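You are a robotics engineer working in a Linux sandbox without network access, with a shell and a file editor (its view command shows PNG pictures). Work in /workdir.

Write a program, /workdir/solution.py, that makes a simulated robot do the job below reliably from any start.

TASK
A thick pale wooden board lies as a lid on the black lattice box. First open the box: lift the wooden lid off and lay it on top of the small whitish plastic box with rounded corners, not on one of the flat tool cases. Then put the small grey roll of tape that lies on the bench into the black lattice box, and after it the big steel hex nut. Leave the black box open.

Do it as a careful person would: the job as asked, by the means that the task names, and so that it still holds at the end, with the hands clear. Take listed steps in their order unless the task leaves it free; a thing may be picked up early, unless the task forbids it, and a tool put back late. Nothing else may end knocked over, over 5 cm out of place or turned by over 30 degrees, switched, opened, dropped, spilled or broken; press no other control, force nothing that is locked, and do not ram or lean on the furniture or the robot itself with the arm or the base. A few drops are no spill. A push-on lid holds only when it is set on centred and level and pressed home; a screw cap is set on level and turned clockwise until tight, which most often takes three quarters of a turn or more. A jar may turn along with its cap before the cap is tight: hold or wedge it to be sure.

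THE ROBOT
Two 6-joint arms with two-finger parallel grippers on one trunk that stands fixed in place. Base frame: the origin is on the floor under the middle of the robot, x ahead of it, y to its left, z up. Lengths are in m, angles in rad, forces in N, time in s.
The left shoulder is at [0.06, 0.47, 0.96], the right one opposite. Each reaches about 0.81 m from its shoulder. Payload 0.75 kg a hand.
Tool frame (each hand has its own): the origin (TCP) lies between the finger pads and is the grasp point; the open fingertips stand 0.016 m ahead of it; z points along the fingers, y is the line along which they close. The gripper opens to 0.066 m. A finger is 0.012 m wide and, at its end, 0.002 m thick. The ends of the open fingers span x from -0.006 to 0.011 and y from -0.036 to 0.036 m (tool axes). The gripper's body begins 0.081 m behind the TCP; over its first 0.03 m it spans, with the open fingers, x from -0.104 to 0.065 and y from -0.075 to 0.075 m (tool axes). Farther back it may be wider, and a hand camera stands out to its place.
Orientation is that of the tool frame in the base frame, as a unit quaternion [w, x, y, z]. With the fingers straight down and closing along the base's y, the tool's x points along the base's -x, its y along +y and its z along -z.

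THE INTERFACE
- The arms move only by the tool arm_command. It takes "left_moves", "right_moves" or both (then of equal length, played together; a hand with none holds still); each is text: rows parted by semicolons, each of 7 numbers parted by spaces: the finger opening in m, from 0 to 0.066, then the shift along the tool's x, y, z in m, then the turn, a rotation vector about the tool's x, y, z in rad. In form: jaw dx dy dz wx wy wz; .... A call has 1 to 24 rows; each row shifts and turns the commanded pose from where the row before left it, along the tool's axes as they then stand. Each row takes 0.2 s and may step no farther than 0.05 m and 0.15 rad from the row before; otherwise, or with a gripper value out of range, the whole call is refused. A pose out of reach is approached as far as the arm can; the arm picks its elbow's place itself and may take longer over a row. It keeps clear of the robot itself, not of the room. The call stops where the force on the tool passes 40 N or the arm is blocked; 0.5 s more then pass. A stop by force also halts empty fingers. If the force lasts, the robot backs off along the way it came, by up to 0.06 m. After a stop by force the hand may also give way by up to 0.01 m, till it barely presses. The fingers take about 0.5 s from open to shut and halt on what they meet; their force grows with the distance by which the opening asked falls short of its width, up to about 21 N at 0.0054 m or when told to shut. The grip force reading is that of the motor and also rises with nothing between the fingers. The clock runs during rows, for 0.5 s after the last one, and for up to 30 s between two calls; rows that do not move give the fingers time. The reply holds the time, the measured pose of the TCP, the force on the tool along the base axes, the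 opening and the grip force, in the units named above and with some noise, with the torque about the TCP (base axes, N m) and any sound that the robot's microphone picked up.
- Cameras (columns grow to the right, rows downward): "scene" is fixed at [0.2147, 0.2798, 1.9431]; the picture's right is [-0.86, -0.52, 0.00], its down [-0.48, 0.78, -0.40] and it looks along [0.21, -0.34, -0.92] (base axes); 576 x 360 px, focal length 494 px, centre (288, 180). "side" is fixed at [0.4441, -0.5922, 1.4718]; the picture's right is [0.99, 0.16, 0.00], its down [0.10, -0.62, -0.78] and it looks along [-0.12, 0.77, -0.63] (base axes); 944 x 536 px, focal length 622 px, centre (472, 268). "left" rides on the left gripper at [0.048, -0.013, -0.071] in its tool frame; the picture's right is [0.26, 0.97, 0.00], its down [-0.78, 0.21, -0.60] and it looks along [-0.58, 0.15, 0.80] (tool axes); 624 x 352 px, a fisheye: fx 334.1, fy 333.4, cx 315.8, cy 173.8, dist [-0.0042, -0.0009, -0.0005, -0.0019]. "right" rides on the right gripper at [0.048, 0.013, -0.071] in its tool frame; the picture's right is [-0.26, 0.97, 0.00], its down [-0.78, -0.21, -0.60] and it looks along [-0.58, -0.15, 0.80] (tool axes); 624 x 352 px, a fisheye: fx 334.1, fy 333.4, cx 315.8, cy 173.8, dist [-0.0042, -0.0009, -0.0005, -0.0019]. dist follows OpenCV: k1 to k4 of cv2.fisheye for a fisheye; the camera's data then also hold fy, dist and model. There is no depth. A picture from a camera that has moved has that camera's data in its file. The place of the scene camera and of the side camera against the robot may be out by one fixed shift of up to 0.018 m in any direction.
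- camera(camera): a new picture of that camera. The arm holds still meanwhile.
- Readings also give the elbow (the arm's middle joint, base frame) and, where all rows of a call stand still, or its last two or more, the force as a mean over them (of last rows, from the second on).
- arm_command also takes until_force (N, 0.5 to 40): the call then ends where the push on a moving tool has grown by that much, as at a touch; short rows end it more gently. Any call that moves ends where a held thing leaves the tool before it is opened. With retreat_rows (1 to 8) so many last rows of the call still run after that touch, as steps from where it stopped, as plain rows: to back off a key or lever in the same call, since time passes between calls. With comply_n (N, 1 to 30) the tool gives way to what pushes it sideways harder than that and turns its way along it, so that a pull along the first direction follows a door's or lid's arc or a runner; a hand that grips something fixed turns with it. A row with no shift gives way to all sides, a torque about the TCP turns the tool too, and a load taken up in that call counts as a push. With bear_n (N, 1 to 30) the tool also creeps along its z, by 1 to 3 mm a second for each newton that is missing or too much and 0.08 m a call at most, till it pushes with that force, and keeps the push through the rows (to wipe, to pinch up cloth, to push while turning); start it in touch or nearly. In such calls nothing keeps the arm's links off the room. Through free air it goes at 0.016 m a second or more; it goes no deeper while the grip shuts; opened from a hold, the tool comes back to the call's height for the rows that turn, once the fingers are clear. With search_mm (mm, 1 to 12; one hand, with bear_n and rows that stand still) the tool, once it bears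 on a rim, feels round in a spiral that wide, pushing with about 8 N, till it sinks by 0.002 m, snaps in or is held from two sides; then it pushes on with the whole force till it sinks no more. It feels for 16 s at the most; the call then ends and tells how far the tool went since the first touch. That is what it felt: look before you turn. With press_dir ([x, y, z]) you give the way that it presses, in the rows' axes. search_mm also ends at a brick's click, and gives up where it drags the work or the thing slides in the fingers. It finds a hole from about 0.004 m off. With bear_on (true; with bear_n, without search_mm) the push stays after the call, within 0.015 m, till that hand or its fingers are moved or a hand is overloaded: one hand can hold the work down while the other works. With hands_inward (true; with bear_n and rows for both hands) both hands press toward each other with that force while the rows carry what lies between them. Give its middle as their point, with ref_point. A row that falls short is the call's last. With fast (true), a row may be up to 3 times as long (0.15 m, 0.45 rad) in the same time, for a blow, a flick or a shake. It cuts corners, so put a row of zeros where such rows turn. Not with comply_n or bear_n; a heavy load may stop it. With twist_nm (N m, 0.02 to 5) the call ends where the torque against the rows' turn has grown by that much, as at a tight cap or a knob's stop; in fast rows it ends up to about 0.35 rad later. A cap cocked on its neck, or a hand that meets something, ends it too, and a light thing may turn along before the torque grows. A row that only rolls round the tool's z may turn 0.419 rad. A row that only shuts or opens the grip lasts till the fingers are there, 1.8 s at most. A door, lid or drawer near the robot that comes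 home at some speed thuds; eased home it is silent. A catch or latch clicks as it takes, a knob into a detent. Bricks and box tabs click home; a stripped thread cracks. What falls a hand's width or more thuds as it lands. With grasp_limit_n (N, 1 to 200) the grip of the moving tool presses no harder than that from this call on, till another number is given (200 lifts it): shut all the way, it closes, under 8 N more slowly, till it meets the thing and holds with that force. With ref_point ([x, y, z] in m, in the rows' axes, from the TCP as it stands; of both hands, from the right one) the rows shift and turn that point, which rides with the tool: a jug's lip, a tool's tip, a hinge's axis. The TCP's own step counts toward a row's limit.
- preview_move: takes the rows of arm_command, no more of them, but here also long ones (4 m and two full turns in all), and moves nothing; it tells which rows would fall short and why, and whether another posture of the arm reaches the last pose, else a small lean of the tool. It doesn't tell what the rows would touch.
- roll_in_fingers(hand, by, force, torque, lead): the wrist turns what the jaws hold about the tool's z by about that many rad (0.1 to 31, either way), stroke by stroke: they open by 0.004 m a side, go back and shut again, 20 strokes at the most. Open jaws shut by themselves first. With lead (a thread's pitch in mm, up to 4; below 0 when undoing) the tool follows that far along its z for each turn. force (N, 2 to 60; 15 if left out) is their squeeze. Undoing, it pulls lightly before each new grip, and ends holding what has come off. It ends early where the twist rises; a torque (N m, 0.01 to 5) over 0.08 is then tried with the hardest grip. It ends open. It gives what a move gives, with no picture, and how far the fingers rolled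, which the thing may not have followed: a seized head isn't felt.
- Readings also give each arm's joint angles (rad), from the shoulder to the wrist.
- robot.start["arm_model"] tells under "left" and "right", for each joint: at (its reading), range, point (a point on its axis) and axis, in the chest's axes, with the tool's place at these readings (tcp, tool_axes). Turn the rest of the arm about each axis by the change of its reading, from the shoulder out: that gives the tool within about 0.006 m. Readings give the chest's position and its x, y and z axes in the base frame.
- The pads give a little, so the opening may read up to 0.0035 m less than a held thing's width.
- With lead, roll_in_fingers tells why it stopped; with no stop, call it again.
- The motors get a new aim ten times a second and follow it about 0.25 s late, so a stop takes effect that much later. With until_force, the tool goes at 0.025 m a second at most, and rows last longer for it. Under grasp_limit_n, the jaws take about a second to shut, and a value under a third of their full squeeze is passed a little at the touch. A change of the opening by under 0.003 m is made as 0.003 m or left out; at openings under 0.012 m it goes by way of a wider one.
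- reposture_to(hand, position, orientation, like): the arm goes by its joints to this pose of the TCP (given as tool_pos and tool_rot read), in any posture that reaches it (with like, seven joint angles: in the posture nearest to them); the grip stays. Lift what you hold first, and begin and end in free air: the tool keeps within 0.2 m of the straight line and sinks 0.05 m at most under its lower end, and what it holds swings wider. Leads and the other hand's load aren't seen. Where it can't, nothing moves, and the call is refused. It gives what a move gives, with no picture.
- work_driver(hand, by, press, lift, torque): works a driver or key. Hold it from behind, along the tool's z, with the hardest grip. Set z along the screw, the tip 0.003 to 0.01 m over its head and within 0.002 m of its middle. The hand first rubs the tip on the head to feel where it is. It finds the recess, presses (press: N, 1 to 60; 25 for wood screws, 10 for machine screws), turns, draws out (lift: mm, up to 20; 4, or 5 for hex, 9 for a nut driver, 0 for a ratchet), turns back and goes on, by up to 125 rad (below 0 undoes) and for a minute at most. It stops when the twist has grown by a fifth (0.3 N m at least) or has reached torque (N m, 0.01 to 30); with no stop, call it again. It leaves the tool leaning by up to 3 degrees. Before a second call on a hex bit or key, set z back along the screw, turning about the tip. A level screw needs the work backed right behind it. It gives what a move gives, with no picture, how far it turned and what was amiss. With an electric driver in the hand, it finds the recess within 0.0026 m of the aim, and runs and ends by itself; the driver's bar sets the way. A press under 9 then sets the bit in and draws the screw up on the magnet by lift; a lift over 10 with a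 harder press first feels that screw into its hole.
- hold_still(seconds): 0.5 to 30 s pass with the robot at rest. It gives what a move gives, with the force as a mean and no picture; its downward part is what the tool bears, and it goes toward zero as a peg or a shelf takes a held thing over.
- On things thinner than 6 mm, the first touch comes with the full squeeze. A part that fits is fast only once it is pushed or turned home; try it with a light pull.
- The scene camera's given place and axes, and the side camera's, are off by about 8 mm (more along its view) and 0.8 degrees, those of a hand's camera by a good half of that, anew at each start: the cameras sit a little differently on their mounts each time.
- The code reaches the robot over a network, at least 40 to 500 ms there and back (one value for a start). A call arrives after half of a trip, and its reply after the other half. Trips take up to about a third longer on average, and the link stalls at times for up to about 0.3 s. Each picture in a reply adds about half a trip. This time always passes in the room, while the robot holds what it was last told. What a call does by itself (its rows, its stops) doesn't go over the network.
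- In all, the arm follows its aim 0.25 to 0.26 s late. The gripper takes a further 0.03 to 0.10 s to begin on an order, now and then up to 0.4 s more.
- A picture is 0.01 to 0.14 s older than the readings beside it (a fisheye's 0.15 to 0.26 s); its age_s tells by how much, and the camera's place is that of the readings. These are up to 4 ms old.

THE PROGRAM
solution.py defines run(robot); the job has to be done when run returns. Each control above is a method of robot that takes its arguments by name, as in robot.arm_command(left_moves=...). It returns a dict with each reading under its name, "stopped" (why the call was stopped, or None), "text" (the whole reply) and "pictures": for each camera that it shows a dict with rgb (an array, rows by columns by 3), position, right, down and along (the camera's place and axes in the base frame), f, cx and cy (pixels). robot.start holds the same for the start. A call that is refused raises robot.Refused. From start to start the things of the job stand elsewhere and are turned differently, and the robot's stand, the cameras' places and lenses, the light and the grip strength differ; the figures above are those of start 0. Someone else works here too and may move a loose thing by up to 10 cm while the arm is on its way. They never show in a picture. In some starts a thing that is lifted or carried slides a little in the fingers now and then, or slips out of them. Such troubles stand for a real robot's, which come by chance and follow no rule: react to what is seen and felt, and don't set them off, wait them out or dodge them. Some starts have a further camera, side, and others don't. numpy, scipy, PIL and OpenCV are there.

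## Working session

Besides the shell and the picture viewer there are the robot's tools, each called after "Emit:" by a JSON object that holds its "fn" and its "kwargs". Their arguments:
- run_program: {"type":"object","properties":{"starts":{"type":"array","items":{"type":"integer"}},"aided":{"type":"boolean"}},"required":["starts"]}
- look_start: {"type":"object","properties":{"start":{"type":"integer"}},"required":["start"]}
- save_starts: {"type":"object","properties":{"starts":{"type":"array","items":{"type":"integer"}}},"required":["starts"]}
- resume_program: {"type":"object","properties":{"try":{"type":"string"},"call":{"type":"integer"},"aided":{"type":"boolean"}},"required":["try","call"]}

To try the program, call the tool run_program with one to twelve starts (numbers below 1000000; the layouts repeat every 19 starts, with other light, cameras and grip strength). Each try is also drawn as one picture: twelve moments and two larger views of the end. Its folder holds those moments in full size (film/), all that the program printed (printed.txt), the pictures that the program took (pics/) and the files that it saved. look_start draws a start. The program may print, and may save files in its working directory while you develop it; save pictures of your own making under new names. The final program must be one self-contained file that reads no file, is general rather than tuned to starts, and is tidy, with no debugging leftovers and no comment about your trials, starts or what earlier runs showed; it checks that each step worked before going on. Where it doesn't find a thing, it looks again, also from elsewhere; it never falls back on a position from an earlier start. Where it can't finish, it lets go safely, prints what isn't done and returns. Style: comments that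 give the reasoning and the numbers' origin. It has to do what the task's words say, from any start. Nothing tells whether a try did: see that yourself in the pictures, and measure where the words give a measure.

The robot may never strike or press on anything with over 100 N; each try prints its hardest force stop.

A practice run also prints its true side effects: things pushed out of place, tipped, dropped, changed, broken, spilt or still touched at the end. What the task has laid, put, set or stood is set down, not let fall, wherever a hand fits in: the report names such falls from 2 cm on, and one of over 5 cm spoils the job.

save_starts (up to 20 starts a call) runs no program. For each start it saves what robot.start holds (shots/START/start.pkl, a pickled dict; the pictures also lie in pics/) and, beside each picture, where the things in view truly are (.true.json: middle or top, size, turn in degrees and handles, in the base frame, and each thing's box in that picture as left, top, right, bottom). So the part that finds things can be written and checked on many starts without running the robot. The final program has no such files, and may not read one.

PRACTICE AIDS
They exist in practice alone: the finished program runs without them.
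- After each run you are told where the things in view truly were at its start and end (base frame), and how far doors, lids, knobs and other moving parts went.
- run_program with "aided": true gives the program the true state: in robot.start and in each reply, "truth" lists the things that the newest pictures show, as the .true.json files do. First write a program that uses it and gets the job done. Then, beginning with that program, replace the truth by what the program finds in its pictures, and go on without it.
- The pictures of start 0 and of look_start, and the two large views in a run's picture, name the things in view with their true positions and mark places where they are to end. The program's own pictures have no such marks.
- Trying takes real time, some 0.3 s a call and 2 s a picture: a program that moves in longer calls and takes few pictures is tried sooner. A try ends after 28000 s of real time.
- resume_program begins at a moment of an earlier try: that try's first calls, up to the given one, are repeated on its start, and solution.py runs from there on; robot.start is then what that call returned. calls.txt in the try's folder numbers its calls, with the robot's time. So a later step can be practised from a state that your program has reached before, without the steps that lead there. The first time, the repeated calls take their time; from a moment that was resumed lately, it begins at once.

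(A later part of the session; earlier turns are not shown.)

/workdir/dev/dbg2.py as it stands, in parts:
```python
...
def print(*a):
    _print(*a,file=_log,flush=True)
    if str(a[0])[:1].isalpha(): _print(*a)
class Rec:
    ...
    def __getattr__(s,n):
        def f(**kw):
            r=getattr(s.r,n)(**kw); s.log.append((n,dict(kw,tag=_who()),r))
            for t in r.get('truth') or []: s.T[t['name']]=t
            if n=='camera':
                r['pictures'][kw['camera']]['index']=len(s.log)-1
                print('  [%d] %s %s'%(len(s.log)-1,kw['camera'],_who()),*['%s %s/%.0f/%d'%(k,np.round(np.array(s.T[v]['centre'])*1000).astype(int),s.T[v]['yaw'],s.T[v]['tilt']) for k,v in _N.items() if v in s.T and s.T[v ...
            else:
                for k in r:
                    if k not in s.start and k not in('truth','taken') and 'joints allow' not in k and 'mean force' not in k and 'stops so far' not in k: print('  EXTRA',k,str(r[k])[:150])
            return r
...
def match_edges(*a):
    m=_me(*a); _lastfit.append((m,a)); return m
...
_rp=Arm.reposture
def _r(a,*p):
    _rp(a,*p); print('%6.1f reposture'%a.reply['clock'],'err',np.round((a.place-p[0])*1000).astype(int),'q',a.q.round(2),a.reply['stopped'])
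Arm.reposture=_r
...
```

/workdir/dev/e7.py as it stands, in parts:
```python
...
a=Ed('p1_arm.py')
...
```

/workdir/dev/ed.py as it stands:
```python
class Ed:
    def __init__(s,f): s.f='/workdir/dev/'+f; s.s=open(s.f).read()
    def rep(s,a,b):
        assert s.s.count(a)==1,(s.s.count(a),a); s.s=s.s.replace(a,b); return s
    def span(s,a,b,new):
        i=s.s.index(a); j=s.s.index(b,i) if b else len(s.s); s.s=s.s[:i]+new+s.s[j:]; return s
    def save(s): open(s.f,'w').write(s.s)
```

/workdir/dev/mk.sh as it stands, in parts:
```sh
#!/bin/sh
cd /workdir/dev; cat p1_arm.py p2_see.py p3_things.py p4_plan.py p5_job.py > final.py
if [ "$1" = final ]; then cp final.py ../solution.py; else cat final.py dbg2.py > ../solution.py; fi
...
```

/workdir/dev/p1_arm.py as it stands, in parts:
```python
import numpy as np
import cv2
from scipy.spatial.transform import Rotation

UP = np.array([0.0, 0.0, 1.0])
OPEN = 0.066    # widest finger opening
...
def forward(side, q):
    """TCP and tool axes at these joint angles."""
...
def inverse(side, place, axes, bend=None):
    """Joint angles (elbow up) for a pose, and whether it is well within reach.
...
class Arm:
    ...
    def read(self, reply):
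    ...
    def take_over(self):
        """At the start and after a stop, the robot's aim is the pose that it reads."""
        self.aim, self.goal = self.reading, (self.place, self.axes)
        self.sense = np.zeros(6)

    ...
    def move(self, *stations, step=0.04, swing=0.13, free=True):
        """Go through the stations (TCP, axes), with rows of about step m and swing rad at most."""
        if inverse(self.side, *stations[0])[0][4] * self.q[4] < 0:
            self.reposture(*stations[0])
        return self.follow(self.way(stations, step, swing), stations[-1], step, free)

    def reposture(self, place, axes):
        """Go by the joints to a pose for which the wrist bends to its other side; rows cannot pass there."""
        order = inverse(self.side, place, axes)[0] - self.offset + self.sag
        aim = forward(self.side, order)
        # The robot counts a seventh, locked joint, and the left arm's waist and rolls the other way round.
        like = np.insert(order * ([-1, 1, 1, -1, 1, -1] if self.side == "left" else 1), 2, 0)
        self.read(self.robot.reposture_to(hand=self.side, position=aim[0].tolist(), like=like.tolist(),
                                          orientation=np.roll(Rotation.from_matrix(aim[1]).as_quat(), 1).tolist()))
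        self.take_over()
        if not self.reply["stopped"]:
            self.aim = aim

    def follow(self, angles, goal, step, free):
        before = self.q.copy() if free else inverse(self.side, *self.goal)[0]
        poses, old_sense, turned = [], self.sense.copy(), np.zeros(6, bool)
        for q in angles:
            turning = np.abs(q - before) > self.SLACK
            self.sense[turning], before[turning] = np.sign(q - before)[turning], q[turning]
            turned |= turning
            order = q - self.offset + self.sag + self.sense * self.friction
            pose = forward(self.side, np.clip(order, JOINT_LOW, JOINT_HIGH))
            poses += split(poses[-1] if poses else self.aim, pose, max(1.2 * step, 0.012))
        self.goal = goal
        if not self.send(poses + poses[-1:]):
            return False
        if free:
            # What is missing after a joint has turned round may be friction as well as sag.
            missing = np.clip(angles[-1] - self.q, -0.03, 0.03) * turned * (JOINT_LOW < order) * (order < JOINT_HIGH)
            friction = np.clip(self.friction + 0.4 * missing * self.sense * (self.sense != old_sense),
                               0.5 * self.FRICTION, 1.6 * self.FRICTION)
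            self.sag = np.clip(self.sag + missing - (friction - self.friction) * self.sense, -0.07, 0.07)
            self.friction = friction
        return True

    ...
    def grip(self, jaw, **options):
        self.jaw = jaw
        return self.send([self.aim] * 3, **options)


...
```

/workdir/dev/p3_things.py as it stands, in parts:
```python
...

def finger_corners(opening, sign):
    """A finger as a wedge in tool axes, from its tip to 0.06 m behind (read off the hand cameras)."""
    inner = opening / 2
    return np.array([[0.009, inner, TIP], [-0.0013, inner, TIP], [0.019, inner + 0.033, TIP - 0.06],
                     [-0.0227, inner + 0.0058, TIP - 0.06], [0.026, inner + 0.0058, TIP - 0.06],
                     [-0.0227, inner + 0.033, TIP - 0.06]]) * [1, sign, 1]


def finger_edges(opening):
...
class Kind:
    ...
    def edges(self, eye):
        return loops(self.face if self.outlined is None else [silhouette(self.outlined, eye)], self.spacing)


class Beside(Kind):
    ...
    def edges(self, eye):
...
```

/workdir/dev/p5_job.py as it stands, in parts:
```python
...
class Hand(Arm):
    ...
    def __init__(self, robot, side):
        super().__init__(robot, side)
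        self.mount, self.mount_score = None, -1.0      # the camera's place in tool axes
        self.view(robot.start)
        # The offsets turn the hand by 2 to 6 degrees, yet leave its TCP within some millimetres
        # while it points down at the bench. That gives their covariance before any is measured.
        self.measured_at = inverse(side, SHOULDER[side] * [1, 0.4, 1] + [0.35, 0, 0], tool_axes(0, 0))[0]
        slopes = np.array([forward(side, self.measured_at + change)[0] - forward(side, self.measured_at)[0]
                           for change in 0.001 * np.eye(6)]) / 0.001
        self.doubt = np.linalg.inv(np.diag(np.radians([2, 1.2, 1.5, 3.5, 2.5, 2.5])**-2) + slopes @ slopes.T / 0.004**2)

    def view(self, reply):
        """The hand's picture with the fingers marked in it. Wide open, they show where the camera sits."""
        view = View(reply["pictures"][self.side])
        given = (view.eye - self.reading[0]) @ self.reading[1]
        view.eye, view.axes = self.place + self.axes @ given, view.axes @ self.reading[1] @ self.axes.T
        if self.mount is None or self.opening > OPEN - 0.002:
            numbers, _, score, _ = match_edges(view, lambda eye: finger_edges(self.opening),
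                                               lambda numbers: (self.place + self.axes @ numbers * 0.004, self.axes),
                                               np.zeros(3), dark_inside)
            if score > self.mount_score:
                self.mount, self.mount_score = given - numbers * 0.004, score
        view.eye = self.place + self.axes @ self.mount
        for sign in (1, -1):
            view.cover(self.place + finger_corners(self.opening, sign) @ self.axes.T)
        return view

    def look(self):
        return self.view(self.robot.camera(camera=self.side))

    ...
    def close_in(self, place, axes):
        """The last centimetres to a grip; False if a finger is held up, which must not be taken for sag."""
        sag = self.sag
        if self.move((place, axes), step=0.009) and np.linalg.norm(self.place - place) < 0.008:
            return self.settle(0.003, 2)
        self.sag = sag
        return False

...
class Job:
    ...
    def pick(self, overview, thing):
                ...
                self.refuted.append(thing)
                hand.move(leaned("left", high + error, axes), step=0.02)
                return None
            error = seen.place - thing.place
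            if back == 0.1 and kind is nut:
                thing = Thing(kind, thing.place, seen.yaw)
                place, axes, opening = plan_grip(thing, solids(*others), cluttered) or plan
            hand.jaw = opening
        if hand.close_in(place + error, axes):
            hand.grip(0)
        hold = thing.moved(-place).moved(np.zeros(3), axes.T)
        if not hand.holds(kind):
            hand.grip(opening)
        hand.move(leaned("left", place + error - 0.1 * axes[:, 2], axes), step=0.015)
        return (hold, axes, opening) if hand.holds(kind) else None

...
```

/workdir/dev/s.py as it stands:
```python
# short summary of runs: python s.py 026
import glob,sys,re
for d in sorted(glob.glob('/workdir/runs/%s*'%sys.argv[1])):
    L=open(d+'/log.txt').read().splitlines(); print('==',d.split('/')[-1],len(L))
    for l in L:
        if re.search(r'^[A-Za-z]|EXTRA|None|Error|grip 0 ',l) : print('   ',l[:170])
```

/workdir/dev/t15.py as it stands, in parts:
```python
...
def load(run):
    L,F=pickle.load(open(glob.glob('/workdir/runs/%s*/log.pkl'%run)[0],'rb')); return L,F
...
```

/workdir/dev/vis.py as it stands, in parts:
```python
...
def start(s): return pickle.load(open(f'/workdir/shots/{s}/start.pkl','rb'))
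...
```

View /workdir/dev/m1.png

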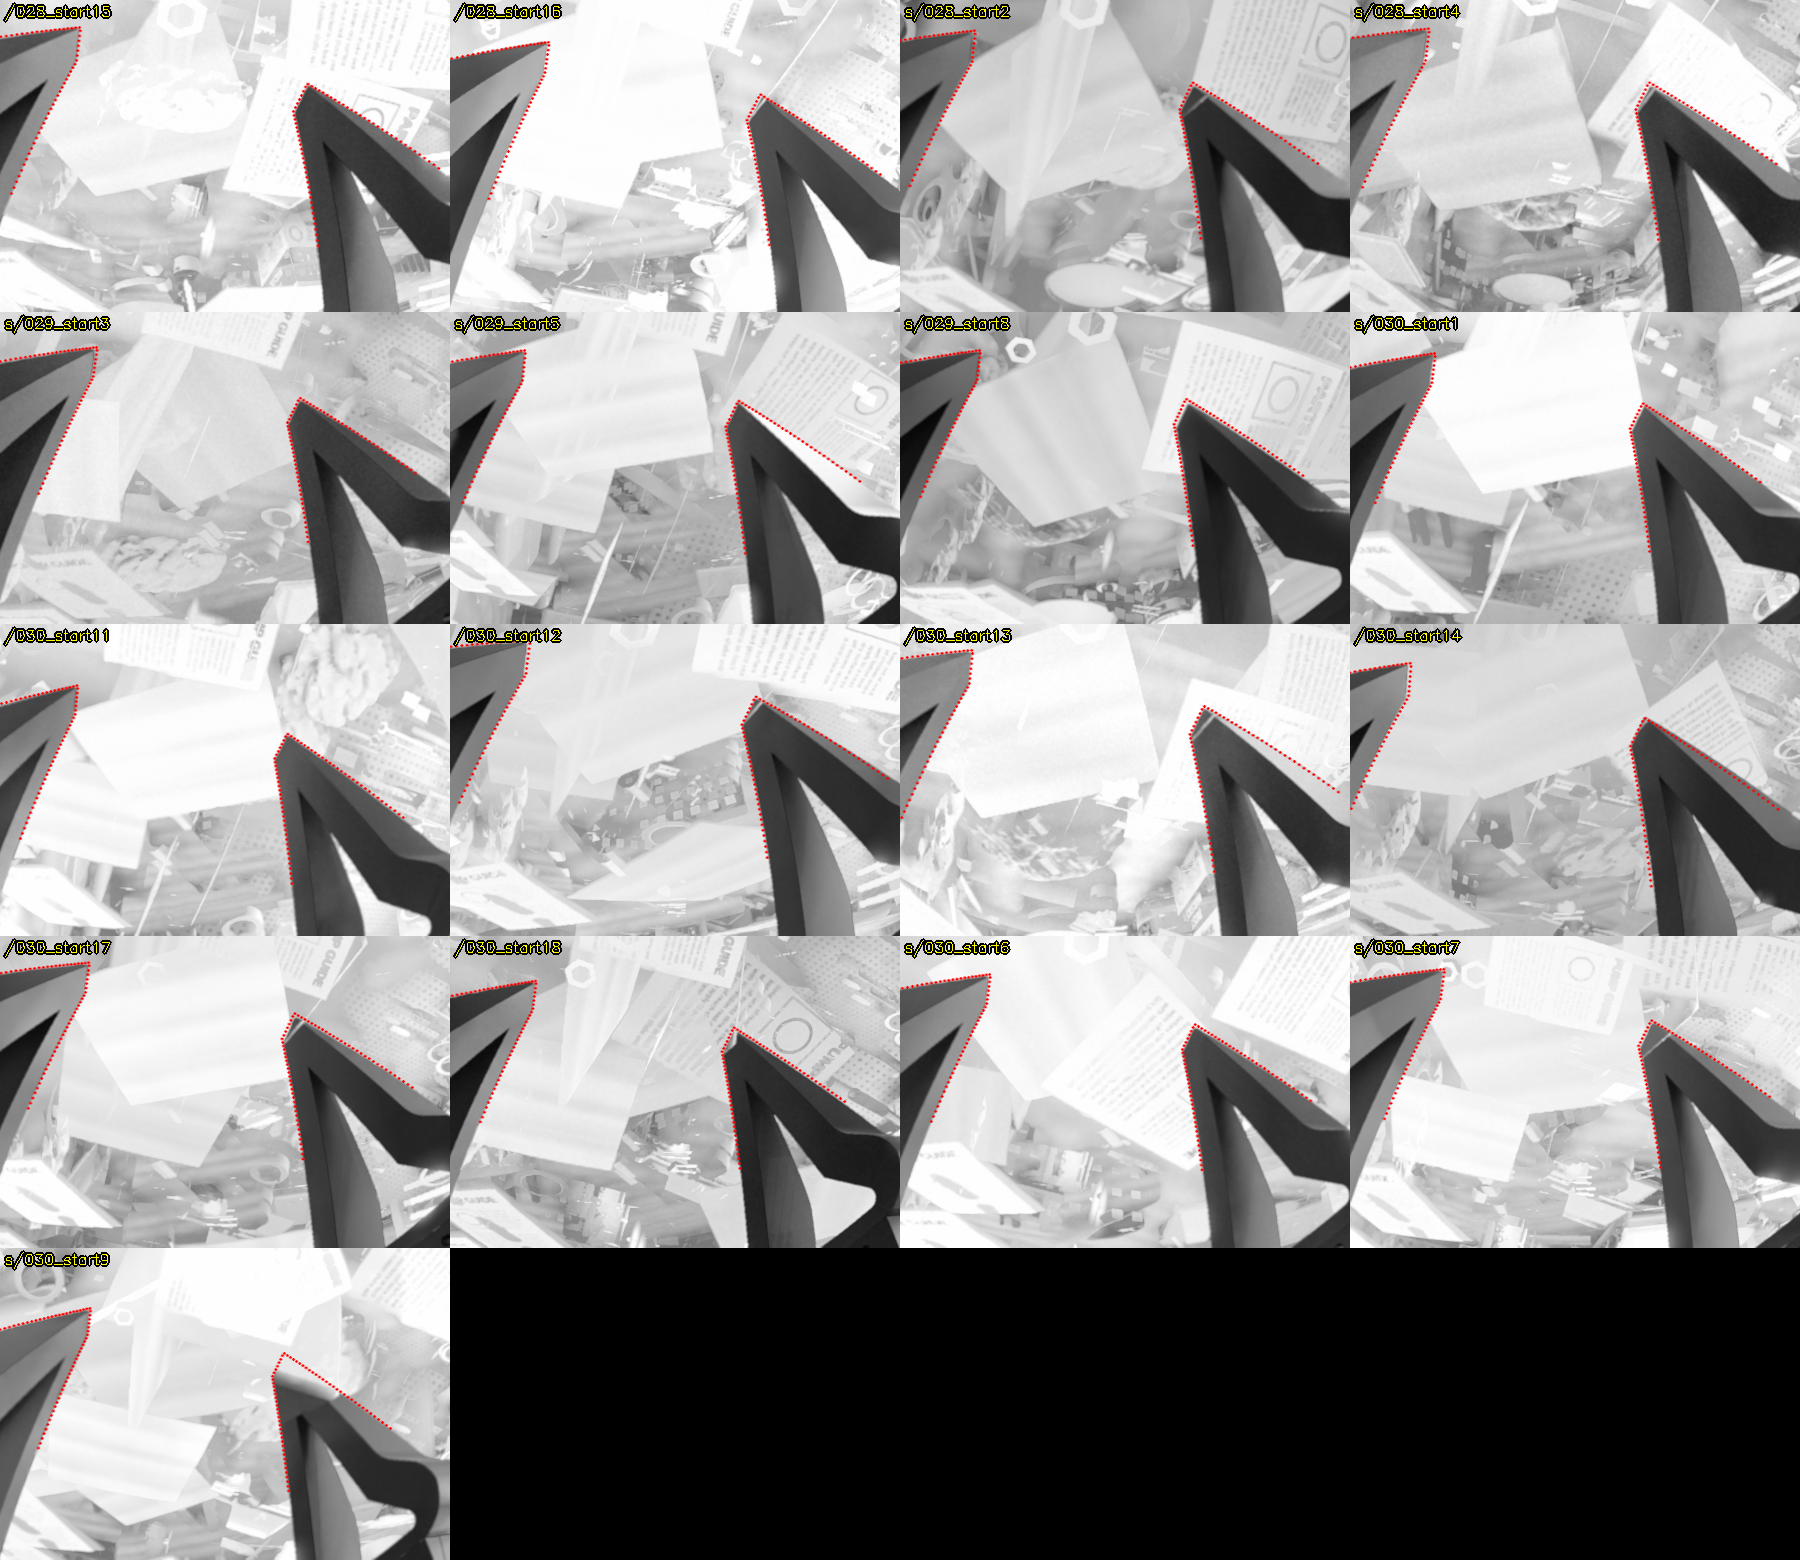

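```bash
cd /workdir/dev; cat > e32.py <<'EOF'
from ed import Ed
e=Ed('p1_arm.py')
e.span('''        order = inverse(self.side, place, axes)[0] - self.offset + self.sag
''','''    def follow(''','''        # The robot does not always find a way; then it is asked for one to a pose a little higher.
        for higher in (0, 0.01, 0.02, 0.04, 0.06, 0.08):
            order = inverse(self.side, place + higher * UP, axes)[0] - self.offset + self.sag
            aim = forward(self.side, order)
            # It counts a seventh, locked joint, and the left arm's waist and rolls the other way round.
            like = np.insert(order * ([-1, 1, 1, -1, 1, -1] if self.side == "left" else 1), 2, 0)
            try:
                self.read(self.robot.reposture_to(
                    hand=self.side, position=aim[0].tolist(), like=like.tolist(),
                    orientation=np.roll(Rotation.from_matrix(aim[1]).as_quat(), 1).tolist()))
            except self.robot.Refused:
                continue
            self.take_over()
            self.aim = self.aim if self.reply["stopped"] else aim
            return not self.reply["stopped"]
        return False

''')
e.rep('''        if inverse(self.side, *stations[0])[0][4] * self.q[4] < 0:
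            self.reposture(*stations[0])
''','''        if inverse(self.side, *stations[0])[0][4] * self.q[4] < 0 and not self.reposture(*stations[0]):
            return False
''').save()
Ed('p3_things.py').rep('''def finger_corners(''','''def finger_inside(inside, outside):
    """The fingers are darker than L 40; their hollows, darker still, must not count as edges."""
    return np.maximum(outside[..., 0] - np.maximum(inside[..., 0], 40), 0)


def finger_corners(''').save()
e=Ed('p5_job.py')
e.rep('''        self.mount, self.mount_score = None, -1.0      # the camera's place in tool axes
''','''        self.mount, self.firsts = None, []      # the camera's place in tool axes, and the pictures that tell it
''')
e.span('''        if self.mount is None or self.opening > OPEN - 0.002:''','''        view.eye = self.place + self.axes @ self.mount''','''        if len(self.firsts) < 2 and (self.mount is None or self.opening > OPEN - 0.002):
            self.firsts.append(view.lab)
            self.mount = given - self.finger_shift(view)
''')
e.rep('''    def look(self):
''','''    def finger_shift(self, view):
        """How far the fingers seem off their place in tool axes: about 0.004 m, and twice that along the view."""
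        both, steps = copy.copy(view), view.axes * [[0.004], [0.004], [0.008]]
        # The fingers stay put from picture to picture, so they stand out in the brighter of the two.
        both.lab = np.max(self.firsts, axis=0)
        matches = [match_edges(both, lambda eye: finger_edges(self.opening),
                               lambda numbers: (self.place + numbers @ steps, self.axes), depth * UP, finger_inside)
                   for depth in range(-2, 3)]
        return max(matches, key=lambda match: match[2])[0] @ steps @ self.axes

    def look(self):
''')
e.rep('''        if hand.close_in(place + error, axes):
            hand.grip(0)
''','''        # Tips that are held up round the nut stand on the bench; eased off, they can still grip it.
        if (hand.close_in(place + error, axes)
                or kind is nut and hand.move((hand.place + 0.002 * UP, axes), step=0.01, free=False)):
            hand.grip(0)
''')
e.save()
Ed('p1_arm.py').rep('import numpy as np\nimport cv2\n','import copy\n\nimport cv2\nimport numpy as np\n').save()
Ed('dbg2.py').rep('''    _rp(a,*p); print(''','''    ok=_rp(a,*p); print(''').rep('''a.q.round(2),a.reply['stopped'])''','''a.q.round(2),a.reply['stopped']); return ok''').rep('''            r=getattr(s.r,n)(**kw); s.log''','''            try: r=getattr(s.r,n)(**kw)
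            except s.Refused as x: print('  EXTRA refused',n,x); raise
            s.log''').save()
EOF
python e32.py; ./mk.sh; python - <<'EOF'
import pickle
print({pickle.load(open(f'/workdir/shots/{s}/start.pkl','rb'))['left_opening'] for s in range(59)})
EOF
cd /workdir; python dev/s.py 030 | grep -v reposture; for d in runs/030*; do echo -n "$d: "; grep 'scene watch_lid' $d/log.txt | sed 's/.*watch_lid//' | tr '\n' ';'; echo; done
```

```text
1379 final.py
{0.066, 0.0659, 0.0661}
== 030_start1 82
      60.7 grip 0 [363 142 922] opening 0.041 force 21.5
    Not done: it found no way there; nothing moved
== 030_start11 152
      66.7 grip 0 [379 165 921] opening 0.0409 force 33.2
     148.0 grip 0 [379  71 841] opening 0.0122 force 33.3
     217.7 grip 0 [313  63 826] opening 0.0255 force 32.8
    Done: the lid lies on the white box, the tape and the nut in the black box.
== 030_start12 153
      60.5 grip 0 [335 205 921] opening 0.0407 force 32.8
     132.9 grip 0 [314  33 844] opening 0.0094 force 33.1
          measure |n|0.7 None off [-2.2  0.7 -0.8  3.1 -0.4  2.7] step [0 0 0] as black box [456 172 850] yaw -1 tilt 0 score 0.76 share 0.14 true err [-12  -8  -5] yaw -1
     199.9 grip 0 [325 136 834] opening 0.0257 force 32.7
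    Done: the lid lies on the white box, the tape and the nut in the black box.
== 030_start13 151
      67.3 grip 0 [376 190 922] opening 0.0407 force 29.8
     159.9 grip 0 [384  76 842] opening 0.011 force 30.0
     217.3 grip 0 [307  59 831] opening 0.0255 force 30.0
    Done: the lid lies on the white box, the tape and the nut in the black box.
== 030_start14 155
      60.5 grip 0 [333 207 921] opening 0.0408 force 32.2
     145.7 grip 0 [332  70 836] opening 0.0091 force 31.9
     200.9 grip 0 [256 141 832] opening 0.0255 force 31.9
    Done: the lid lies on the white box, the tape and the nut in the black box.
== 030_start17 156
      63.3 grip 0 [336 208 921] opening 0.0406 force 33.1
     157.9 grip 0 [319  54 841] opening 0.0094 force 33.3
     210.5 grip 0 [275 139 831] opening 0.0257 force 33.0
    Done: the lid lies on the white box, the tape and the nut in the black box.
== 030_start18 150
      60.3 grip 0 [329 164 920] opening 0.041 force 25.9
     142.6 grip 0 [307   5 837] opening 0.009 force 26.2
     198.9 grip 0 [262  83 828] opening 0.0257 force 26.2
    Done: the lid lies on the white box, the tape and the nut in the black box.
== 030_start6 146
      61.0 grip 0 [487 243 921] opening 0.041 force 25.5
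     138.7 grip 0 [393  75 838] opening 0.0115 force 26.1
     200.6 grip 0 [317 125 830] opening 0.0255 force 26.2
    Done: the lid lies on the white box, the tape and the nut in the black box.
== 030_start7 157
      64.3 grip 0 [386 207 921] opening 0.0407 force 32.8
     149.2 grip 0 [389  27 840] opening 0.0113 force 33.0
     208.6 grip 0 [354 113 828] opening 0.0255 force 33.0
    Done: the lid lies on the white box, the tape and the nut in the black box.
== 030_start9 261
      74.8 grip 0 [400 205 923] opening 0.0408 force 33.2
     158.2 grip 0 [400  75 840] opening 0.0108 force 33.1
     507.7 grip 0 [302  77 832] opening 0.0255 force 32.8
    Done: the lid lies on the white box, the tape and the nut in the black box.
runs/030_start1:  board [418 169 987]/89/3; board [318 -16 987]/-1/4; board [369 -93 988]/0/4; board [ 390 -134  971]/0/4; board [ 398 -147  953]/0/4;
runs/030_start11:  board [437 183 987]/88/2; board [435 138 990]/82/3; board [463  54 998]/82/2; board [477  10 980]/82/3; board [479  -5 960]/82/2;
runs/030_start12:  board [390 182 984]/91/3; board [387 113 995]/98/3; board [417  26 992]/98/2; board [425 -18 975]/98/3; board [428 -32 963]/98/2;
runs/030_start13:  board [438 172 990]/94/2; board [451  46 989]/97/3; board [486 -36 987]/97/3; board [503 -80 973]/98/3; board [510 -93 957]/97/3;
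runs/030_start14:  board [386 180 988]/91/2; board [349  -1 987]/98/5; board [362 -87 989]/98/5; board [ 367 -129  972]/98/5; board [ 367 -145  956]/98/5;
runs/030_start17:  board [387 182 988]/90/2; board [362  -7 994]/98/2; board [ 373 -100  991]/99/2; board [ 380 -146  979]/99/2; board [ 382 -162  957]/99/2;
runs/030_start18:  board [391 140 984]/88/4; board [378   1 995]/97/3; board [400 -88 989]/98/4; board [ 412 -133  978]/98/4; board [ 416 -147  959]/98/4;
runs/030_start6:  board [533 196 987]/3/3; board [426  31 985]/23/5; board [459 -56 992]/22/3; board [480 -97 975]/22/4; board [ 482 -113  958]/22/3;
runs/030_start7:  board [444 182 986]/89/2; board [433   8 995]/95/2; board [467 -78 991]/96/2; board [ 481 -127  976]/95/3; board [ 492 -143  949]/95/3;
runs/030_start9:  board [442 181 989]/90/2; board [398 135 988]/94/2; board [445  58 992]/94/2; board [469  18 974]/94/2; board [481   5 956]/94/2;
```

Emit:
{"fn": "run_program", "kwargs": {"starts": [100,101,102,103,104,105,106,107,108,109,110,111], "aided": true}}

```text
start 100: the program ran to its end; ended at 248 s after 119 calls; force stops 0; side effects: none; picture: runs/031_start100/film.png
truly, at the start (base frame, m): shelf board middle [0.52, 0.18, 0.92], turned 90.0 degrees; screw assortment box middle [0.513, 0.002, 0.855], turned 108.0 degrees; tape roll middle [0.39, 0.05, 0.827], turned 0.0 degrees; plastic basket middle [0.52, 0.18, 0.855], turned 0.0 degrees; hex nut middle [0.328, 0.079, 0.816], turned 27.0 degrees; bundled rag middle [0.359, -0.03, 0.827], turned 0.0 degrees; screwdriver middle [0.334, -0.161, 0.821], turned 80.0 degrees; pump guide sheet middle [0.351, 0.264, 0.81], its own corners [[0.296, 0.17, 0.81], [0.416, 0.177, 0.81], [0.405, 0.357, 0.81], [0.285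, 0.35, 0.811]], 100% lying open; hex bolt middle [0.348, 0.392, 0.817], turned 30.0 degrees; work glove middle [0.549, 0.328, 0.824], turned 92.0 degrees; cardboard box middle [0.435, -0.4, 0.91], turned 2.0 degrees; work glove middle [0.427, 0.533, 0.852], turned 100.0 degrees; work glove middle [0.408, 0.528, 0.824], turned 70.0 degrees
truly, at the end (base frame, m): shelf board middle [0.493, -0.004, 0.92], turned 83.0 degrees; screw assortment box middle [0.513, 0.002, 0.855], turned 108.0 degrees; tape roll middle [0.464, 0.186, 0.831], turned -116.0 degrees; plastic basket middle [0.519, 0.18, 0.855], turned 0.0 degrees; hex nut middle [0.548, 0.18, 0.82], turned -21.0 degrees; cardboard box middle [0.435, -0.4, 0.91], turned 2.0 degrees; work glove middle [0.427, 0.533, 0.852], turned 100.0 degrees; work glove middle [0.408, 0.528, 0.824], turned 70.0 degrees; shopping bag middle [0.51, -0.655, 0.974]; hex bolt middle [0.348, 0.392, 0.817], turned 30.0 degrees; bundled rain hat middle [0.502, 0.762, 0.856], turned 20.0 degrees
truly, parts that move: plumbing cupboard door turns from 0 (shut) to 110 (open) degrees: 0 at the start, 0 to 0 on the way, 0 at the end
Done: the lid lies on the white box, the tape and the nut in the black box.

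start 101: the program ran to its end; ended at 227 s after 109 calls; force stops 0; side effects: none; picture: runs/031_start101/film.png
truly, at the start (base frame, m): shelf board middle [0.536, 0.118, 0.92], turned 2.0 degrees; screw assortment box middle [0.502, -0.117, 0.855], turned -92.0 degrees; tape roll middle [0.39, 0.05, 0.827], turned 0.0 degrees; plastic basket middle [0.536, 0.118, 0.855], turned -88.0 degrees; hex nut middle [0.311, 0.128, 0.816], turned 68.0 degrees; screwdriver middle [0.334, -0.161, 0.821], turned 80.0 degrees; bundled rag middle [0.359, -0.03, 0.827], turned 0.0 degrees; bundled rain hat middle [0.502, 0.762, 0.856], turned 20.0 degrees; work glove middle [0.427, 0.533, 0.852], turned 100.0 degrees; work glove middle [0.408, 0.528, 0.824], turned 70.0 degrees; parts list sheet middle [0.42, 1.02, 0.81], its own corners [[0.327, 0.885, 0.81], [0.527, 0.895, 0.81], [0.513, 1.155, 0.81], [0.313, 1.145, 0.81]], 100% lying open; cardboard box middle [0.435, -0.4, 0.91], turned 2.0 degrees; pump guide sheet middle [0.351, 0.264, 0.81], its own corners [[0.296, 0.17, 0.81], [0.416, 0.177, 0.81], [0.405, 0.357, 0.81], [0.285, 0.35, 0.811]], 100% lying open; hex bolt middle [0.348, 0.392, 0.817], turned 30.0 degrees
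truly, at the end (base frame, m): shelf board middle [0.48, -0.112, 0.92], turned 24.0 degrees; screw assortment box middle [0.501, -0.117, 0.855], turned -92.0 degrees; tape roll middle [0.521, 0.163, 0.831], turned 112.0 degrees; plastic basket middle [0.536, 0.119, 0.855], turned -88.0 degrees; hex nut middle [0.543, 0.072, 0.82], turned 89.0 degrees; work glove middle [0.427, 0.533, 0.852], turned 100.0 degrees; cardboard box middle [0.435, -0.4, 0.91], turned 2.0 degrees; work glove middle [0.408, 0.528, 0.824], turned 70.0 degrees; shopping bag middle [0.51, -0.655, 0.974]; hex bolt middle [0.348, 0.392, 0.817], turned 30.0 degrees
truly, parts that move: plumbing cupboard door turns from 0 (shut) to 110 (open) degrees: 0 at the start, 0 to 0 on the way, 0 at the end
Done: the lid lies on the white box, the tape and the nut in the black box.

start 102: the program ran to its end; ended at 238 s after 114 calls; force stops 0; side effects: none; picture: runs/031_start102/film.png
truly, at the start (base frame, m): shelf board middle [0.52, 0.18, 0.92], turned 90.0 degrees; screw assortment box middle [0.506, -0.143, 0.855], turned -96.0 degrees; tape roll middle [0.39, 0.05, 0.827], turned 0.0 degrees; plastic basket middle [0.52, 0.18, 0.855], turned 0.0 degrees; hex nut middle [0.366, 0.124, 0.816], turned -173.0 degrees; screwdriver middle [0.334, -0.161, 0.821], turned 80.0 degrees; pump guide sheet middle [0.351, 0.264, 0.81], its own corners [[0.296, 0.17, 0.81], [0.416, 0.177, 0.81], [0.405, 0.357, 0.81], [0.285, 0.35, 0.811]], 100% lying open; bundled rag middle [0.359, -0.03, 0.827], turned 0.0 degrees; hex bolt middle [0.348, 0.392, 0.817], turned 30.0 degrees; work glove middle [0.549, 0.328, 0.824], turned 92.0 degrees; cardboard box middle [0.435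, -0.4, 0.91], turned 2.0 degrees; work glove middle [0.427, 0.533, 0.852], turned 100.0 degrees; work glove middle [0.408, 0.528, 0.824], turned 70.0 degrees
truly, at the end (base frame, m): shelf board middle [0.483, -0.141, 0.92], turned 98.0 degrees; screw assortment box middle [0.505, -0.143, 0.855], turned -96.0 degrees; tape roll middle [0.542, 0.192, 0.831], turned 62.0 degrees; plastic basket middle [0.517, 0.18, 0.855], turned 0.0 degrees; hex nut middle [0.47, 0.179, 0.82], turned -36.0 degrees; cardboard box middle [0.435, -0.4, 0.91], turned 2.0 degrees; work glove middle [0.427, 0.533, 0.852], turned 100.0 degrees; work glove middle [0.408, 0.528, 0.824], turned 70.0 degrees; shopping bag middle [0.51, -0.655, 0.974]; hex bolt middle [0.348, 0.392, 0.817], turned 30.0 degrees; bundled rain hat middle [0.502, 0.762, 0.856], turned 20.0 degrees
Done: the lid lies on the white box, the tape and the nut in the black box.

start 103: the program ran to its end; ended at 247 s after 116 calls; force stops 0; side effects: none; picture: runs/031_start103/film.png
truly, at the start (base frame, m): shelf board middle [0.517, 0.082, 0.92], turned 173.0 degrees; screw assortment box middle [0.471, -0.209, 0.855], turned 28.0 degrees; tape roll middle [0.39, 0.0, 0.827], turned 0.0 degrees; plastic basket middle [0.517, 0.082, 0.855], turned 83.0 degrees; hex nut middle [0.305, -0.003, 0.816], turned -96.0 degrees; screwdriver middle [0.334, -0.211, 0.821], turned 80.0 degrees; bundled rag middle [0.359, -0.08, 0.827], turned 0.0 degrees; bundled rain hat middle [0.502, 0.712, 0.856], turned 20.0 degrees; work glove middle [0.427, 0.483, 0.852], turned 100.0 degrees; cardboard box middle [0.435, -0.45, 0.91], turned 2.0 degrees; work glove middle [0.408, 0.478, 0.824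], turned 70.0 degrees; parts list sheet middle [0.42, 0.97, 0.81], its own corners [[0.327, 0.835, 0.81], [0.527, 0.845, 0.81], [0.513, 1.105, 0.81], [0.313, 1.095, 0.81]], 100% lying open; heater guide sheet middle [0.72, -0.17, 0.97], its own corners [[0.819, -0.262, 0.97], [0.831, -0.093, 0.97], [0.621, -0.078, 0.97], [0.609, -0.247, 0.97]], 100% lying open; bottle middle [0.67, 0.83, 0.875], turned 0.0 degrees; box middle [0.61, 0.99, 0.89], turned 5.0 degrees; cardboard box middle [0.72, -0.17, 0.89], turned 0.0 degrees
truly, at the end (base frame, m): shelf board middle [0.452, -0.211, 0.92], turned -178.0 degrees; screw assortment box middle [0.471, -0.209, 0.855], turned 28.0 degrees; tape roll middle [0.501, 0.143, 0.831], turned -101.0 degrees; plastic basket middle [0.508, 0.098, 0.855], turned 83.0 degrees; hex nut middle [0.511, 0.045, 0.82], turned -74.0 degrees; work glove middle [0.427, 0.483, 0.852], turned 100.0 degrees; cardboard box middle [0.435, -0.45, 0.91], turned 2.0 degrees; work glove middle [0.408, 0.478, 0.824], turned 70.0 degrees; hex bolt middle [0.348, 0.342, 0.817], turned 30.0 degrees; shopping bag middle [0.51, -0.705, 0.974]; bundled rain hat middle [0.502, 0.712, 0.856], turned 20.0 degrees
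truly, parts that move: plumbing cupboard door turns from 0 (shut) to 110 (open) degrees: 0 at the start, 0 to 0 on the way, 0 at the end
Done: the lid lies on the white box, the tape and the nut in the black box.

start 104: the program ran to its end; ended at 264 s after 111 calls; force stops 0; side effects: none; picture: runs/031_start104/film.png
truly, at the start (base frame, m): shelf board middle [0.52, 0.18, 0.92], turned 90.0 degrees; screw assortment box middle [0.5, 0.009, 0.855], turned 83.0 degrees; tape roll middle [0.39, 0.05, 0.827], turned 0.0 degrees; plastic basket middle [0.52, 0.18, 0.855], turned 0.0 degrees; hex nut middle [0.306, 0.077, 0.816], turned 28.0 degrees; bundled rag middle [0.359, -0.03, 0.827], turned 0.0 degrees; screwdriver middle [0.334, -0.161, 0.821], turned 80.0 degrees; pump guide sheet middle [0.351, 0.264, 0.81], its own corners [[0.296, 0.17, 0.81], [0.416, 0.177, 0.81], [0.405, 0.357, 0.81], [0.285, 0.35, 0.811]], 100% lying open; hex bolt middle [0.348, 0.392, 0.817], turned 30.0 degrees; work glove middle [0.549, 0.328, 0.824], turned 92.0 degrees; cardboard box middle [0.435, -0.4, 0.91], turned 2.0 degrees; work glove middle [0.427, 0.533, 0.852], turned 100.0 degrees
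truly, at the end (base frame, m): shelf board middle [0.478, 0.005, 0.92], turned 96.0 degrees; screw assortment box middle [0.501, 0.009, 0.855], turned 83.0 degrees; tape roll middle [0.47, 0.175, 0.831], turned -104.0 degrees; plastic basket middle [0.519, 0.18, 0.855], turned 0.0 degrees; hex nut middle [0.553, 0.181, 0.82], turned 30.0 degrees; cardboard box middle [0.435, -0.4, 0.91], turned 2.0 degrees; work glove middle [0.427, 0.533, 0.852], turned 100.0 degrees; work glove middle [0.408, 0.528, 0.824], turned 70.0 degrees; shopping bag middle [0.51, -0.655, 0.974]; hex bolt middle [0.348, 0.392, 0.817], turned 30.0 degrees; bundled rain hat middle [0.502, 0.762, 0.856], turned 20.0 degrees
truly, parts that move: plumbing cupboard door turns from 0 (shut) to 110 (open) degrees: 0 at the start, 0 to 0 on the way, 0 at the end
Done: the lid lies on the white box, the tape and the nut in the black box.

start 105: the program ran to its end; ended at 225 s after 103 calls; force stops 0; side effects: none; picture: runs/031_start105/film.png
truly, at the start (base frame, m): shelf board middle [0.553, 0.104, 0.92], turned 178.0 degrees; screw assortment box middle [0.464, -0.171, 0.855], turned -4.0 degrees; tape roll middle [0.39, 0.05, 0.827], turned 0.0 degrees; plastic basket middle [0.553, 0.104, 0.855], turned 88.0 degrees; hex nut middle [0.319, 0.117, 0.816], turned 175.0 degrees; screwdriver middle [0.334, -0.161, 0.821], turned 80.0 degrees; bundled rag middle [0.359, -0.03, 0.827], turned 0.0 degrees; pump guide sheet middle [0.351, 0.264, 0.81], its own corners [[0.296, 0.17, 0.81], [0.416, 0.177, 0.81], [0.405, 0.357, 0.81], [0.285, 0.35, 0.811]], 100% lying open; hex bolt middle [0.348, 0.392, 0.817], turned 30.0 degrees; work glove middle [0.549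, 0.328, 0.824], turned 92.0 degrees; cardboard box middle [0.435, -0.4, 0.91], turned 2.0 degrees; work glove middle [0.427, 0.533, 0.852], turned 100.0 degrees; work glove middle [0.408, 0.528, 0.824], turned 70.0 degrees
truly, at the end (base frame, m): shelf board middle [0.456, -0.145, 0.92], turned 169.0 degrees; screw assortment box middle [0.464, -0.172, 0.855], turned -4.0 degrees; tape roll middle [0.539, 0.135, 0.831], turned -112.0 degrees; plastic basket middle [0.553, 0.105, 0.855], turned 88.0 degrees; hex nut middle [0.566, 0.075, 0.82], turned 86.0 degrees; work glove middle [0.427, 0.533, 0.852], turned 100.0 degrees; cardboard box middle [0.435, -0.4, 0.91], turned 2.0 degrees; work glove middle [0.408, 0.528, 0.824], turned 70.0 degrees; shopping bag middle [0.51, -0.655, 0.974]; hex bolt middle [0.348, 0.392, 0.817], turned 30.0 degrees
truly, parts that move: plumbing cupboard door turns from 0 (shut) to 110 (open) degrees: 0 at the start, 0 to 0 on the way, 0 at the end
Done: the lid lies on the white box, the tape and the nut in the black box.

start 106: the program ran to its end; ended at 290 s after 114 calls; force stops 0; side effects: none; picture: runs/031_start106/film.png
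truly, at the start (base frame, m): shelf board middle [0.52, 0.18, 0.92], turned 90.0 degrees; screw assortment box middle [0.494, -0.009, 0.855], turned -84.0 degrees; tape roll middle [0.39, 0.05, 0.827], turned 0.0 degrees; plastic basket middle [0.52, 0.18, 0.855], turned 0.0 degrees; hex nut middle [0.318, 0.06, 0.816], turned -70.0 degrees; bundled rag middle [0.359, -0.03, 0.827], turned 0.0 degrees; screwdriver middle [0.334, -0.161, 0.821], turned 80.0 degrees; pump guide sheet middle [0.351, 0.264, 0.81], its own corners [[0.296, 0.17, 0.81], [0.416, 0.177, 0.81], [0.405, 0.357, 0.81], [0.285, 0.35, 0.811]], 100% lying open; hex bolt middle [0.348, 0.392, 0.817], turned 30.0 degrees; work glove middle [0.549, 0.328, 0.824], turned 92.0 degrees; work glove middle [0.427, 0.533, 0.852], turned 100.0 degrees; work glove middle [0.408, 0.528, 0.824], turned 70.0 degrees; cardboard box middle [0.435, -0.4, 0.91], turned 2.0 degrees
truly, at the end (base frame, m): shelf board middle [0.478, -0.013, 0.92], turned 86.0 degrees; screw assortment box middle [0.493, -0.009, 0.855], turned -85.0 degrees; tape roll middle [0.461, 0.179, 0.831], turned -100.0 degrees; plastic basket middle [0.512, 0.174, 0.855], turned 0.0 degrees; hex nut middle [0.527, 0.182, 0.82], turned 90.0 degrees; cardboard box middle [0.435, -0.4, 0.91], turned 2.0 degrees; work glove middle [0.427, 0.533, 0.852], turned 100.0 degrees; work glove middle [0.408, 0.528, 0.824], turned 70.0 degrees; shopping bag middle [0.51, -0.655, 0.974]; hex bolt middle [0.348, 0.392, 0.817], turned 30.0 degrees; bundled rain hat middle [0.502, 0.762, 0.856], turned 20.0 degrees
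truly, parts that move: plumbing cupboard door turns from 0 (shut) to 110 (open) degrees: 0 at the start, 0 to 0 on the way, 0 at the end
Done: the lid lies on the white box, the tape and the nut in the black box.

start 107: the program ran to its end; ended at 286 s after 123 calls; force stops 0; side effects: none; picture: runs/031_start107/film.png
truly, at the start (base frame, m): shelf board middle [0.47, 0.18, 0.92], turned 90.0 degrees; screw assortment box middle [0.445, -0.032, 0.855], turned -92.0 degrees; tape roll middle [0.34, 0.05, 0.827], turned 0.0 degrees; plastic basket middle [0.47, 0.18, 0.855], turned 0.0 degrees; hex nut middle [0.323, 0.139, 0.816], turned -99.0 degrees; bundled rag middle [0.309, -0.03, 0.827], turned 0.0 degrees; pump guide sheet middle [0.301, 0.264, 0.81], its own corners [[0.246, 0.17, 0.81], [0.366, 0.177, 0.81], [0.355, 0.357, 0.81], [0.235, 0.35, 0.811]], 100% lying open; screwdriver middle [0.284, -0.161, 0.821], turned 80.0 degrees; hex bolt middle [0.298, 0.392, 0.817], turned 30.0 degrees; work glove middle [0.499, 0.328, 0.824], turned 92.0 degrees; work glove middle [0.377, 0.533, 0.852], turned 100.0 degrees; work glove middle [0.358, 0.528, 0.824], turned 70.0 degrees; heater guide sheet middle [0.67, -0.12, 0.97], its own corners [[0.769, -0.212, 0.97], [0.781, -0.043, 0.97], [0.571, -0.028, 0.97], [0.559, -0.197, 0.97]], 100% lying open; cardboard box middle [0.385, -0.4, 0.91], turned 2.0 degrees; cardboard box middle [0.67, -0.12, 0.89], turned 0.0 degrees
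truly, at the end (base frame, m): shelf board middle [0.426, -0.032, 0.92], turned 95.0 degrees; screw assortment box middle [0.444, -0.032, 0.855], turned -92.0 degrees; tape roll middle [0.506, 0.156, 0.831], turned -32.0 degrees; plastic basket middle [0.467, 0.18, 0.855], turned 0.0 degrees; hex nut middle [0.445, 0.187, 0.82], turned -132.0 degrees; cardboard box middle [0.385, -0.4, 0.91], turned 2.0 degrees; work glove middle [0.377, 0.533, 0.852], turned 100.0 degrees; shopping bag middle [0.46, -0.655, 0.974]; work glove middle [0.358, 0.528, 0.824], turned 70.0 degrees; hex bolt middle [0.298, 0.392, 0.817], turned 30.0 degrees; bundled rain hat middle [0.452, 0.762, 0.856], turned 20.0 degrees; box middle [0.34, -0.835, 0.852], turned 6.0 degrees
Done: the lid lies on the white box, the tape and the nut in the black box.

start 108: the program ran to its end; ended at 241 s after 113 calls; force stops 0; side effects: none; picture: runs/031_start108/film.png
truly, at the start (base frame, m): shelf board middle [0.52, 0.18, 0.92], turned 90.0 degrees; screw assortment box middle [0.524, -0.092, 0.855], turned -87.0 degrees; tape roll middle [0.39, 0.05, 0.827], turned 0.0 degrees; plastic basket middle [0.52, 0.18, 0.855], turned 0.0 degrees; hex nut middle [0.31, 0.059, 0.816], turned -46.0 degrees; screwdriver middle [0.334, -0.161, 0.821], turned 80.0 degrees; bundled rag middle [0.359, -0.03, 0.827], turned 0.0 degrees; pump guide sheet middle [0.351, 0.264, 0.81], its own corners [[0.296, 0.17, 0.81], [0.416, 0.177, 0.81], [0.405, 0.357, 0.81], [0.285, 0.35, 0.811]], 100% lying open; hex bolt middle [0.348, 0.392, 0.817], turned 30.0 degrees; cardboard box middle [0.435, -0.4, 0.91], turned 2.0 degrees; work glove middle [0.549, 0.328, 0.824], turned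 92.0 degrees; work glove middle [0.427, 0.533, 0.852], turned 100.0 degrees
truly, at the end (base frame, m): shelf board middle [0.505, -0.088, 0.92], turned 98.0 degrees; screw assortment box middle [0.524, -0.092, 0.855], turned -87.0 degrees; tape roll middle [0.46, 0.167, 0.831], turned -79.0 degrees; plastic basket middle [0.517, 0.18, 0.855], turned 0.0 degrees; hex nut middle [0.546, 0.182, 0.82], turned -68.0 degrees; cardboard box middle [0.435, -0.4, 0.91], turned 2.0 degrees; work glove middle [0.427, 0.533, 0.852], turned 100.0 degrees; work glove middle [0.408, 0.528, 0.824], turned 70.0 degrees; shopping bag middle [0.51, -0.655, 0.974]; hex bolt middle [0.348, 0.392, 0.817], turned 30.0 degrees; bundled rain hat middle [0.502, 0.762, 0.856], turned 20.0 degrees
truly, parts that move: plumbing cupboard door turns from 0 (shut) to 110 (open) degrees: 0 at the start, 0 to 0 on the way, 0 at the end
Done: the lid lies on the white box, the tape and the nut in the black box.

start 109: the program ran to its end; ended at 251 s after 115 calls; force stops 0; side effects: none; picture: runs/031_start109/film.png
truly, at the start (base frame, m): shelf board middle [0.47, 0.18, 0.92], turned 90.0 degrees; screw assortment box middle [0.387, -0.143, 0.855], turned 90.0 degrees; tape roll middle [0.34, 0.05, 0.827], turned 0.0 degrees; plastic basket middle [0.47, 0.18, 0.855], turned 0.0 degrees; hex nut middle [0.261, 0.141, 0.816], turned 42.0 degrees; bundled rag middle [0.309, -0.03, 0.827], turned 0.0 degrees; screwdriver middle [0.284, -0.161, 0.821], turned 80.0 degrees; pump guide sheet middle [0.301, 0.264, 0.81], its own corners [[0.246, 0.17, 0.81], [0.366, 0.177, 0.81], [0.355, 0.357, 0.81], [0.235, 0.35, 0.811]], 100% lying open; hex bolt middle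 [0.298, 0.392, 0.817], turned 30.0 degrees; work glove middle [0.499, 0.328, 0.824], turned 92.0 degrees; heater guide sheet middle [0.67, -0.12, 0.97], its own corners [[0.769, -0.212, 0.97], [0.781, -0.043, 0.97], [0.571, -0.028, 0.97], [0.559, -0.197, 0.97]], 100% lying open; cardboard box middle [0.385, -0.4, 0.91], turned 2.0 degrees; work glove middle [0.377, 0.533, 0.852], turned 100.0 degrees; cardboard box middle [0.67, -0.12, 0.89], turned 0.0 degrees; work glove middle [0.358, 0.528, 0.824], turned 70.0 degrees
truly, at the end (base frame, m): shelf board middle [0.365, -0.143, 0.92], turned 96.0 degrees; screw assortment box middle [0.387, -0.143, 0.855], turned 90.0 degrees; tape roll middle [0.514, 0.196, 0.831], turned 66.0 degrees; plastic basket middle [0.468, 0.18, 0.855], turned 0.0 degrees; hex nut middle [0.448, 0.179, 0.82], turned 151.0 degrees; cardboard box middle [0.385, -0.4, 0.91], turned 2.0 degrees; work glove middle [0.377, 0.533, 0.852], turned 100.0 degrees; shopping bag middle [0.46, -0.655, 0.974]; work glove middle [0.358, 0.528, 0.824], turned 70.0 degrees; hex bolt middle [0.298, 0.392, 0.817], turned 30.0 degrees; bundled rain hat middle [0.452, 0.762, 0.856], turned 20.0 degrees; box middle [0.34, -0.835, 0.852], turned 6.0 degrees
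truly, parts that move: plumbing cupboard door turns from 0 (shut) to 110 (open) degrees: 0 at the start, 0 to 0 on the way, 0 at the end
Done: the lid lies on the white box, the tape and the nut in the black box.

start 110: the program ran to its end; ended at 292 s after 121 calls; force stops 0; side effects: none; picture: runs/031_start110/film.png
truly, at the start (base frame, m): shelf board middle [0.57, 0.13, 0.92], turned 90.0 degrees; screw assortment box middle [0.548, -0.225, 0.855], turned 149.0 degrees; tape roll middle [0.44, 0.0, 0.827], turned 0.0 degrees; plastic basket middle [0.57, 0.13, 0.855], turned 0.0 degrees; hex nut middle [0.415, 0.064, 0.816], turned -160.0 degrees; screwdriver middle [0.384, -0.211, 0.821], turned 80.0 degrees; bundled rag middle [0.409, -0.08, 0.827], turned 0.0 degrees; pump guide sheet middle [0.401, 0.214, 0.81], its own corners [[0.346, 0.12, 0.81], [0.466, 0.127, 0.81], [0.455, 0.307, 0.81], [0.335, 0.3, 0.811]], 100% lying open; hex bolt middle [0.398, 0.342, 0.817], turned 30.0 degrees; work glove middle [0.599, 0.278, 0.824], turned 92.0 degrees; cardboard box middle [0.485, -0.45, 0.91], turned 2.0 degrees; work glove middle [0.477, 0.483, 0.852], turned 100.0 degrees; work glove middle [0.458, 0.478, 0.824], turned 70.0 degrees
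truly, at the end (base frame, m): shelf board middle [0.515, -0.205, 0.92], turned 77.0 degrees; screw assortment box middle [0.548, -0.225, 0.855], turned 149.0 degrees; tape roll middle [0.612, 0.141, 0.831], turned 34.0 degrees; plastic basket middle [0.57, 0.13, 0.855], turned 0.0 degrees; hex nut middle [0.515, 0.13, 0.82], turned 149.0 degrees; cardboard box middle [0.485, -0.45, 0.91], turned 2.0 degrees; work glove middle [0.477, 0.483, 0.852], turned 100.0 degrees; work glove middle [0.458, 0.478, 0.824], turned 70.0 degrees; hex bolt middle [0.398, 0.342, 0.817], turned 30.0 degrees; shopping bag middle [0.56, -0.705, 0.974]
Done: the lid lies on the white box, the tape and the nut in the black box.

start 111: the program ran to its end; ended at 462 s after 196 calls; force stops 0; side effects: none; picture: runs/031_start111/film.png
truly, at the start (base frame, m): shelf board middle [0.47, 0.18, 0.92], turned 90.0 degrees; screw assortment box middle [0.454, -0.052, 0.855], turned 8.0 degrees; tape roll middle [0.34, 0.05, 0.827], turned 0.0 degrees; plastic basket middle [0.47, 0.18, 0.855], turned 0.0 degrees; hex nut middle [0.408, 0.054, 0.816], turned 86.0 degrees; bundled rag middle [0.309, -0.03, 0.827], turned 0.0 degrees; screwdriver middle [0.284, -0.161, 0.821], turned 80.0 degrees; pump guide sheet middle [0.301, 0.264, 0.81], its own corners [[0.246, 0.17, 0.81], [0.366, 0.177, 0.81], [0.355, 0.357, 0.81], [0.235, 0.35, 0.811]], 100% lying open; hex bolt middle [0.298, 0.392, 0.817], turned 30.0 degrees; work glove middle [0.499, 0.328, 0.824], turned 92.0 degrees; cardboard box middle [0.385, -0.4, 0.91], turned 2.0 degrees; heater guide sheet middle [0.67, -0.12, 0.97], its own corners [[0.769, -0.212, 0.97], [0.781, -0.043, 0.97], [0.571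, -0.028, 0.97], [0.559, -0.197, 0.97]], 100% lying open; work glove middle [0.377, 0.533, 0.852], turned 100.0 degrees; work glove middle [0.358, 0.528, 0.824], turned 70.0 degrees; cardboard box middle [0.67, -0.12, 0.89], turned 0.0 degrees
truly, at the end (base frame, m): shelf board middle [0.419, -0.076, 0.92], turned 98.0 degrees; screw assortment box middle [0.454, -0.053, 0.855], turned 8.0 degrees; tape roll middle [0.518, 0.2, 0.831], turned 71.0 degrees; plastic basket middle [0.465, 0.182, 0.855], turned 0.0 degrees; hex nut middle [0.408, 0.051, 0.816], turned 90.0 degrees; cardboard box middle [0.385, -0.4, 0.91], turned 2.0 degrees; work glove middle [0.377, 0.533, 0.852], turned 100.0 degrees; shopping bag middle [0.46, -0.655, 0.974]; work glove middle [0.358, 0.528, 0.824], turned 70.0 degrees; hex bolt middle [0.298, 0.392, 0.817], turned 30.0 degrees; bundled rain hat middle [0.452, 0.762, 0.856], turned 20.0 degrees; box middle [0.34, -0.835, 0.852], turned 6.0 degrees; pump guide sheet middle [0.297, 0.265, 0.81], its own corners [[0.238, 0.174, 0.81], [0.358, 0.175, 0.81], [0.356, 0.355, 0.81], [0.236, 0.354, 0.811]], 100% lying open
Not done: the nut did not come to lie in the black box
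```

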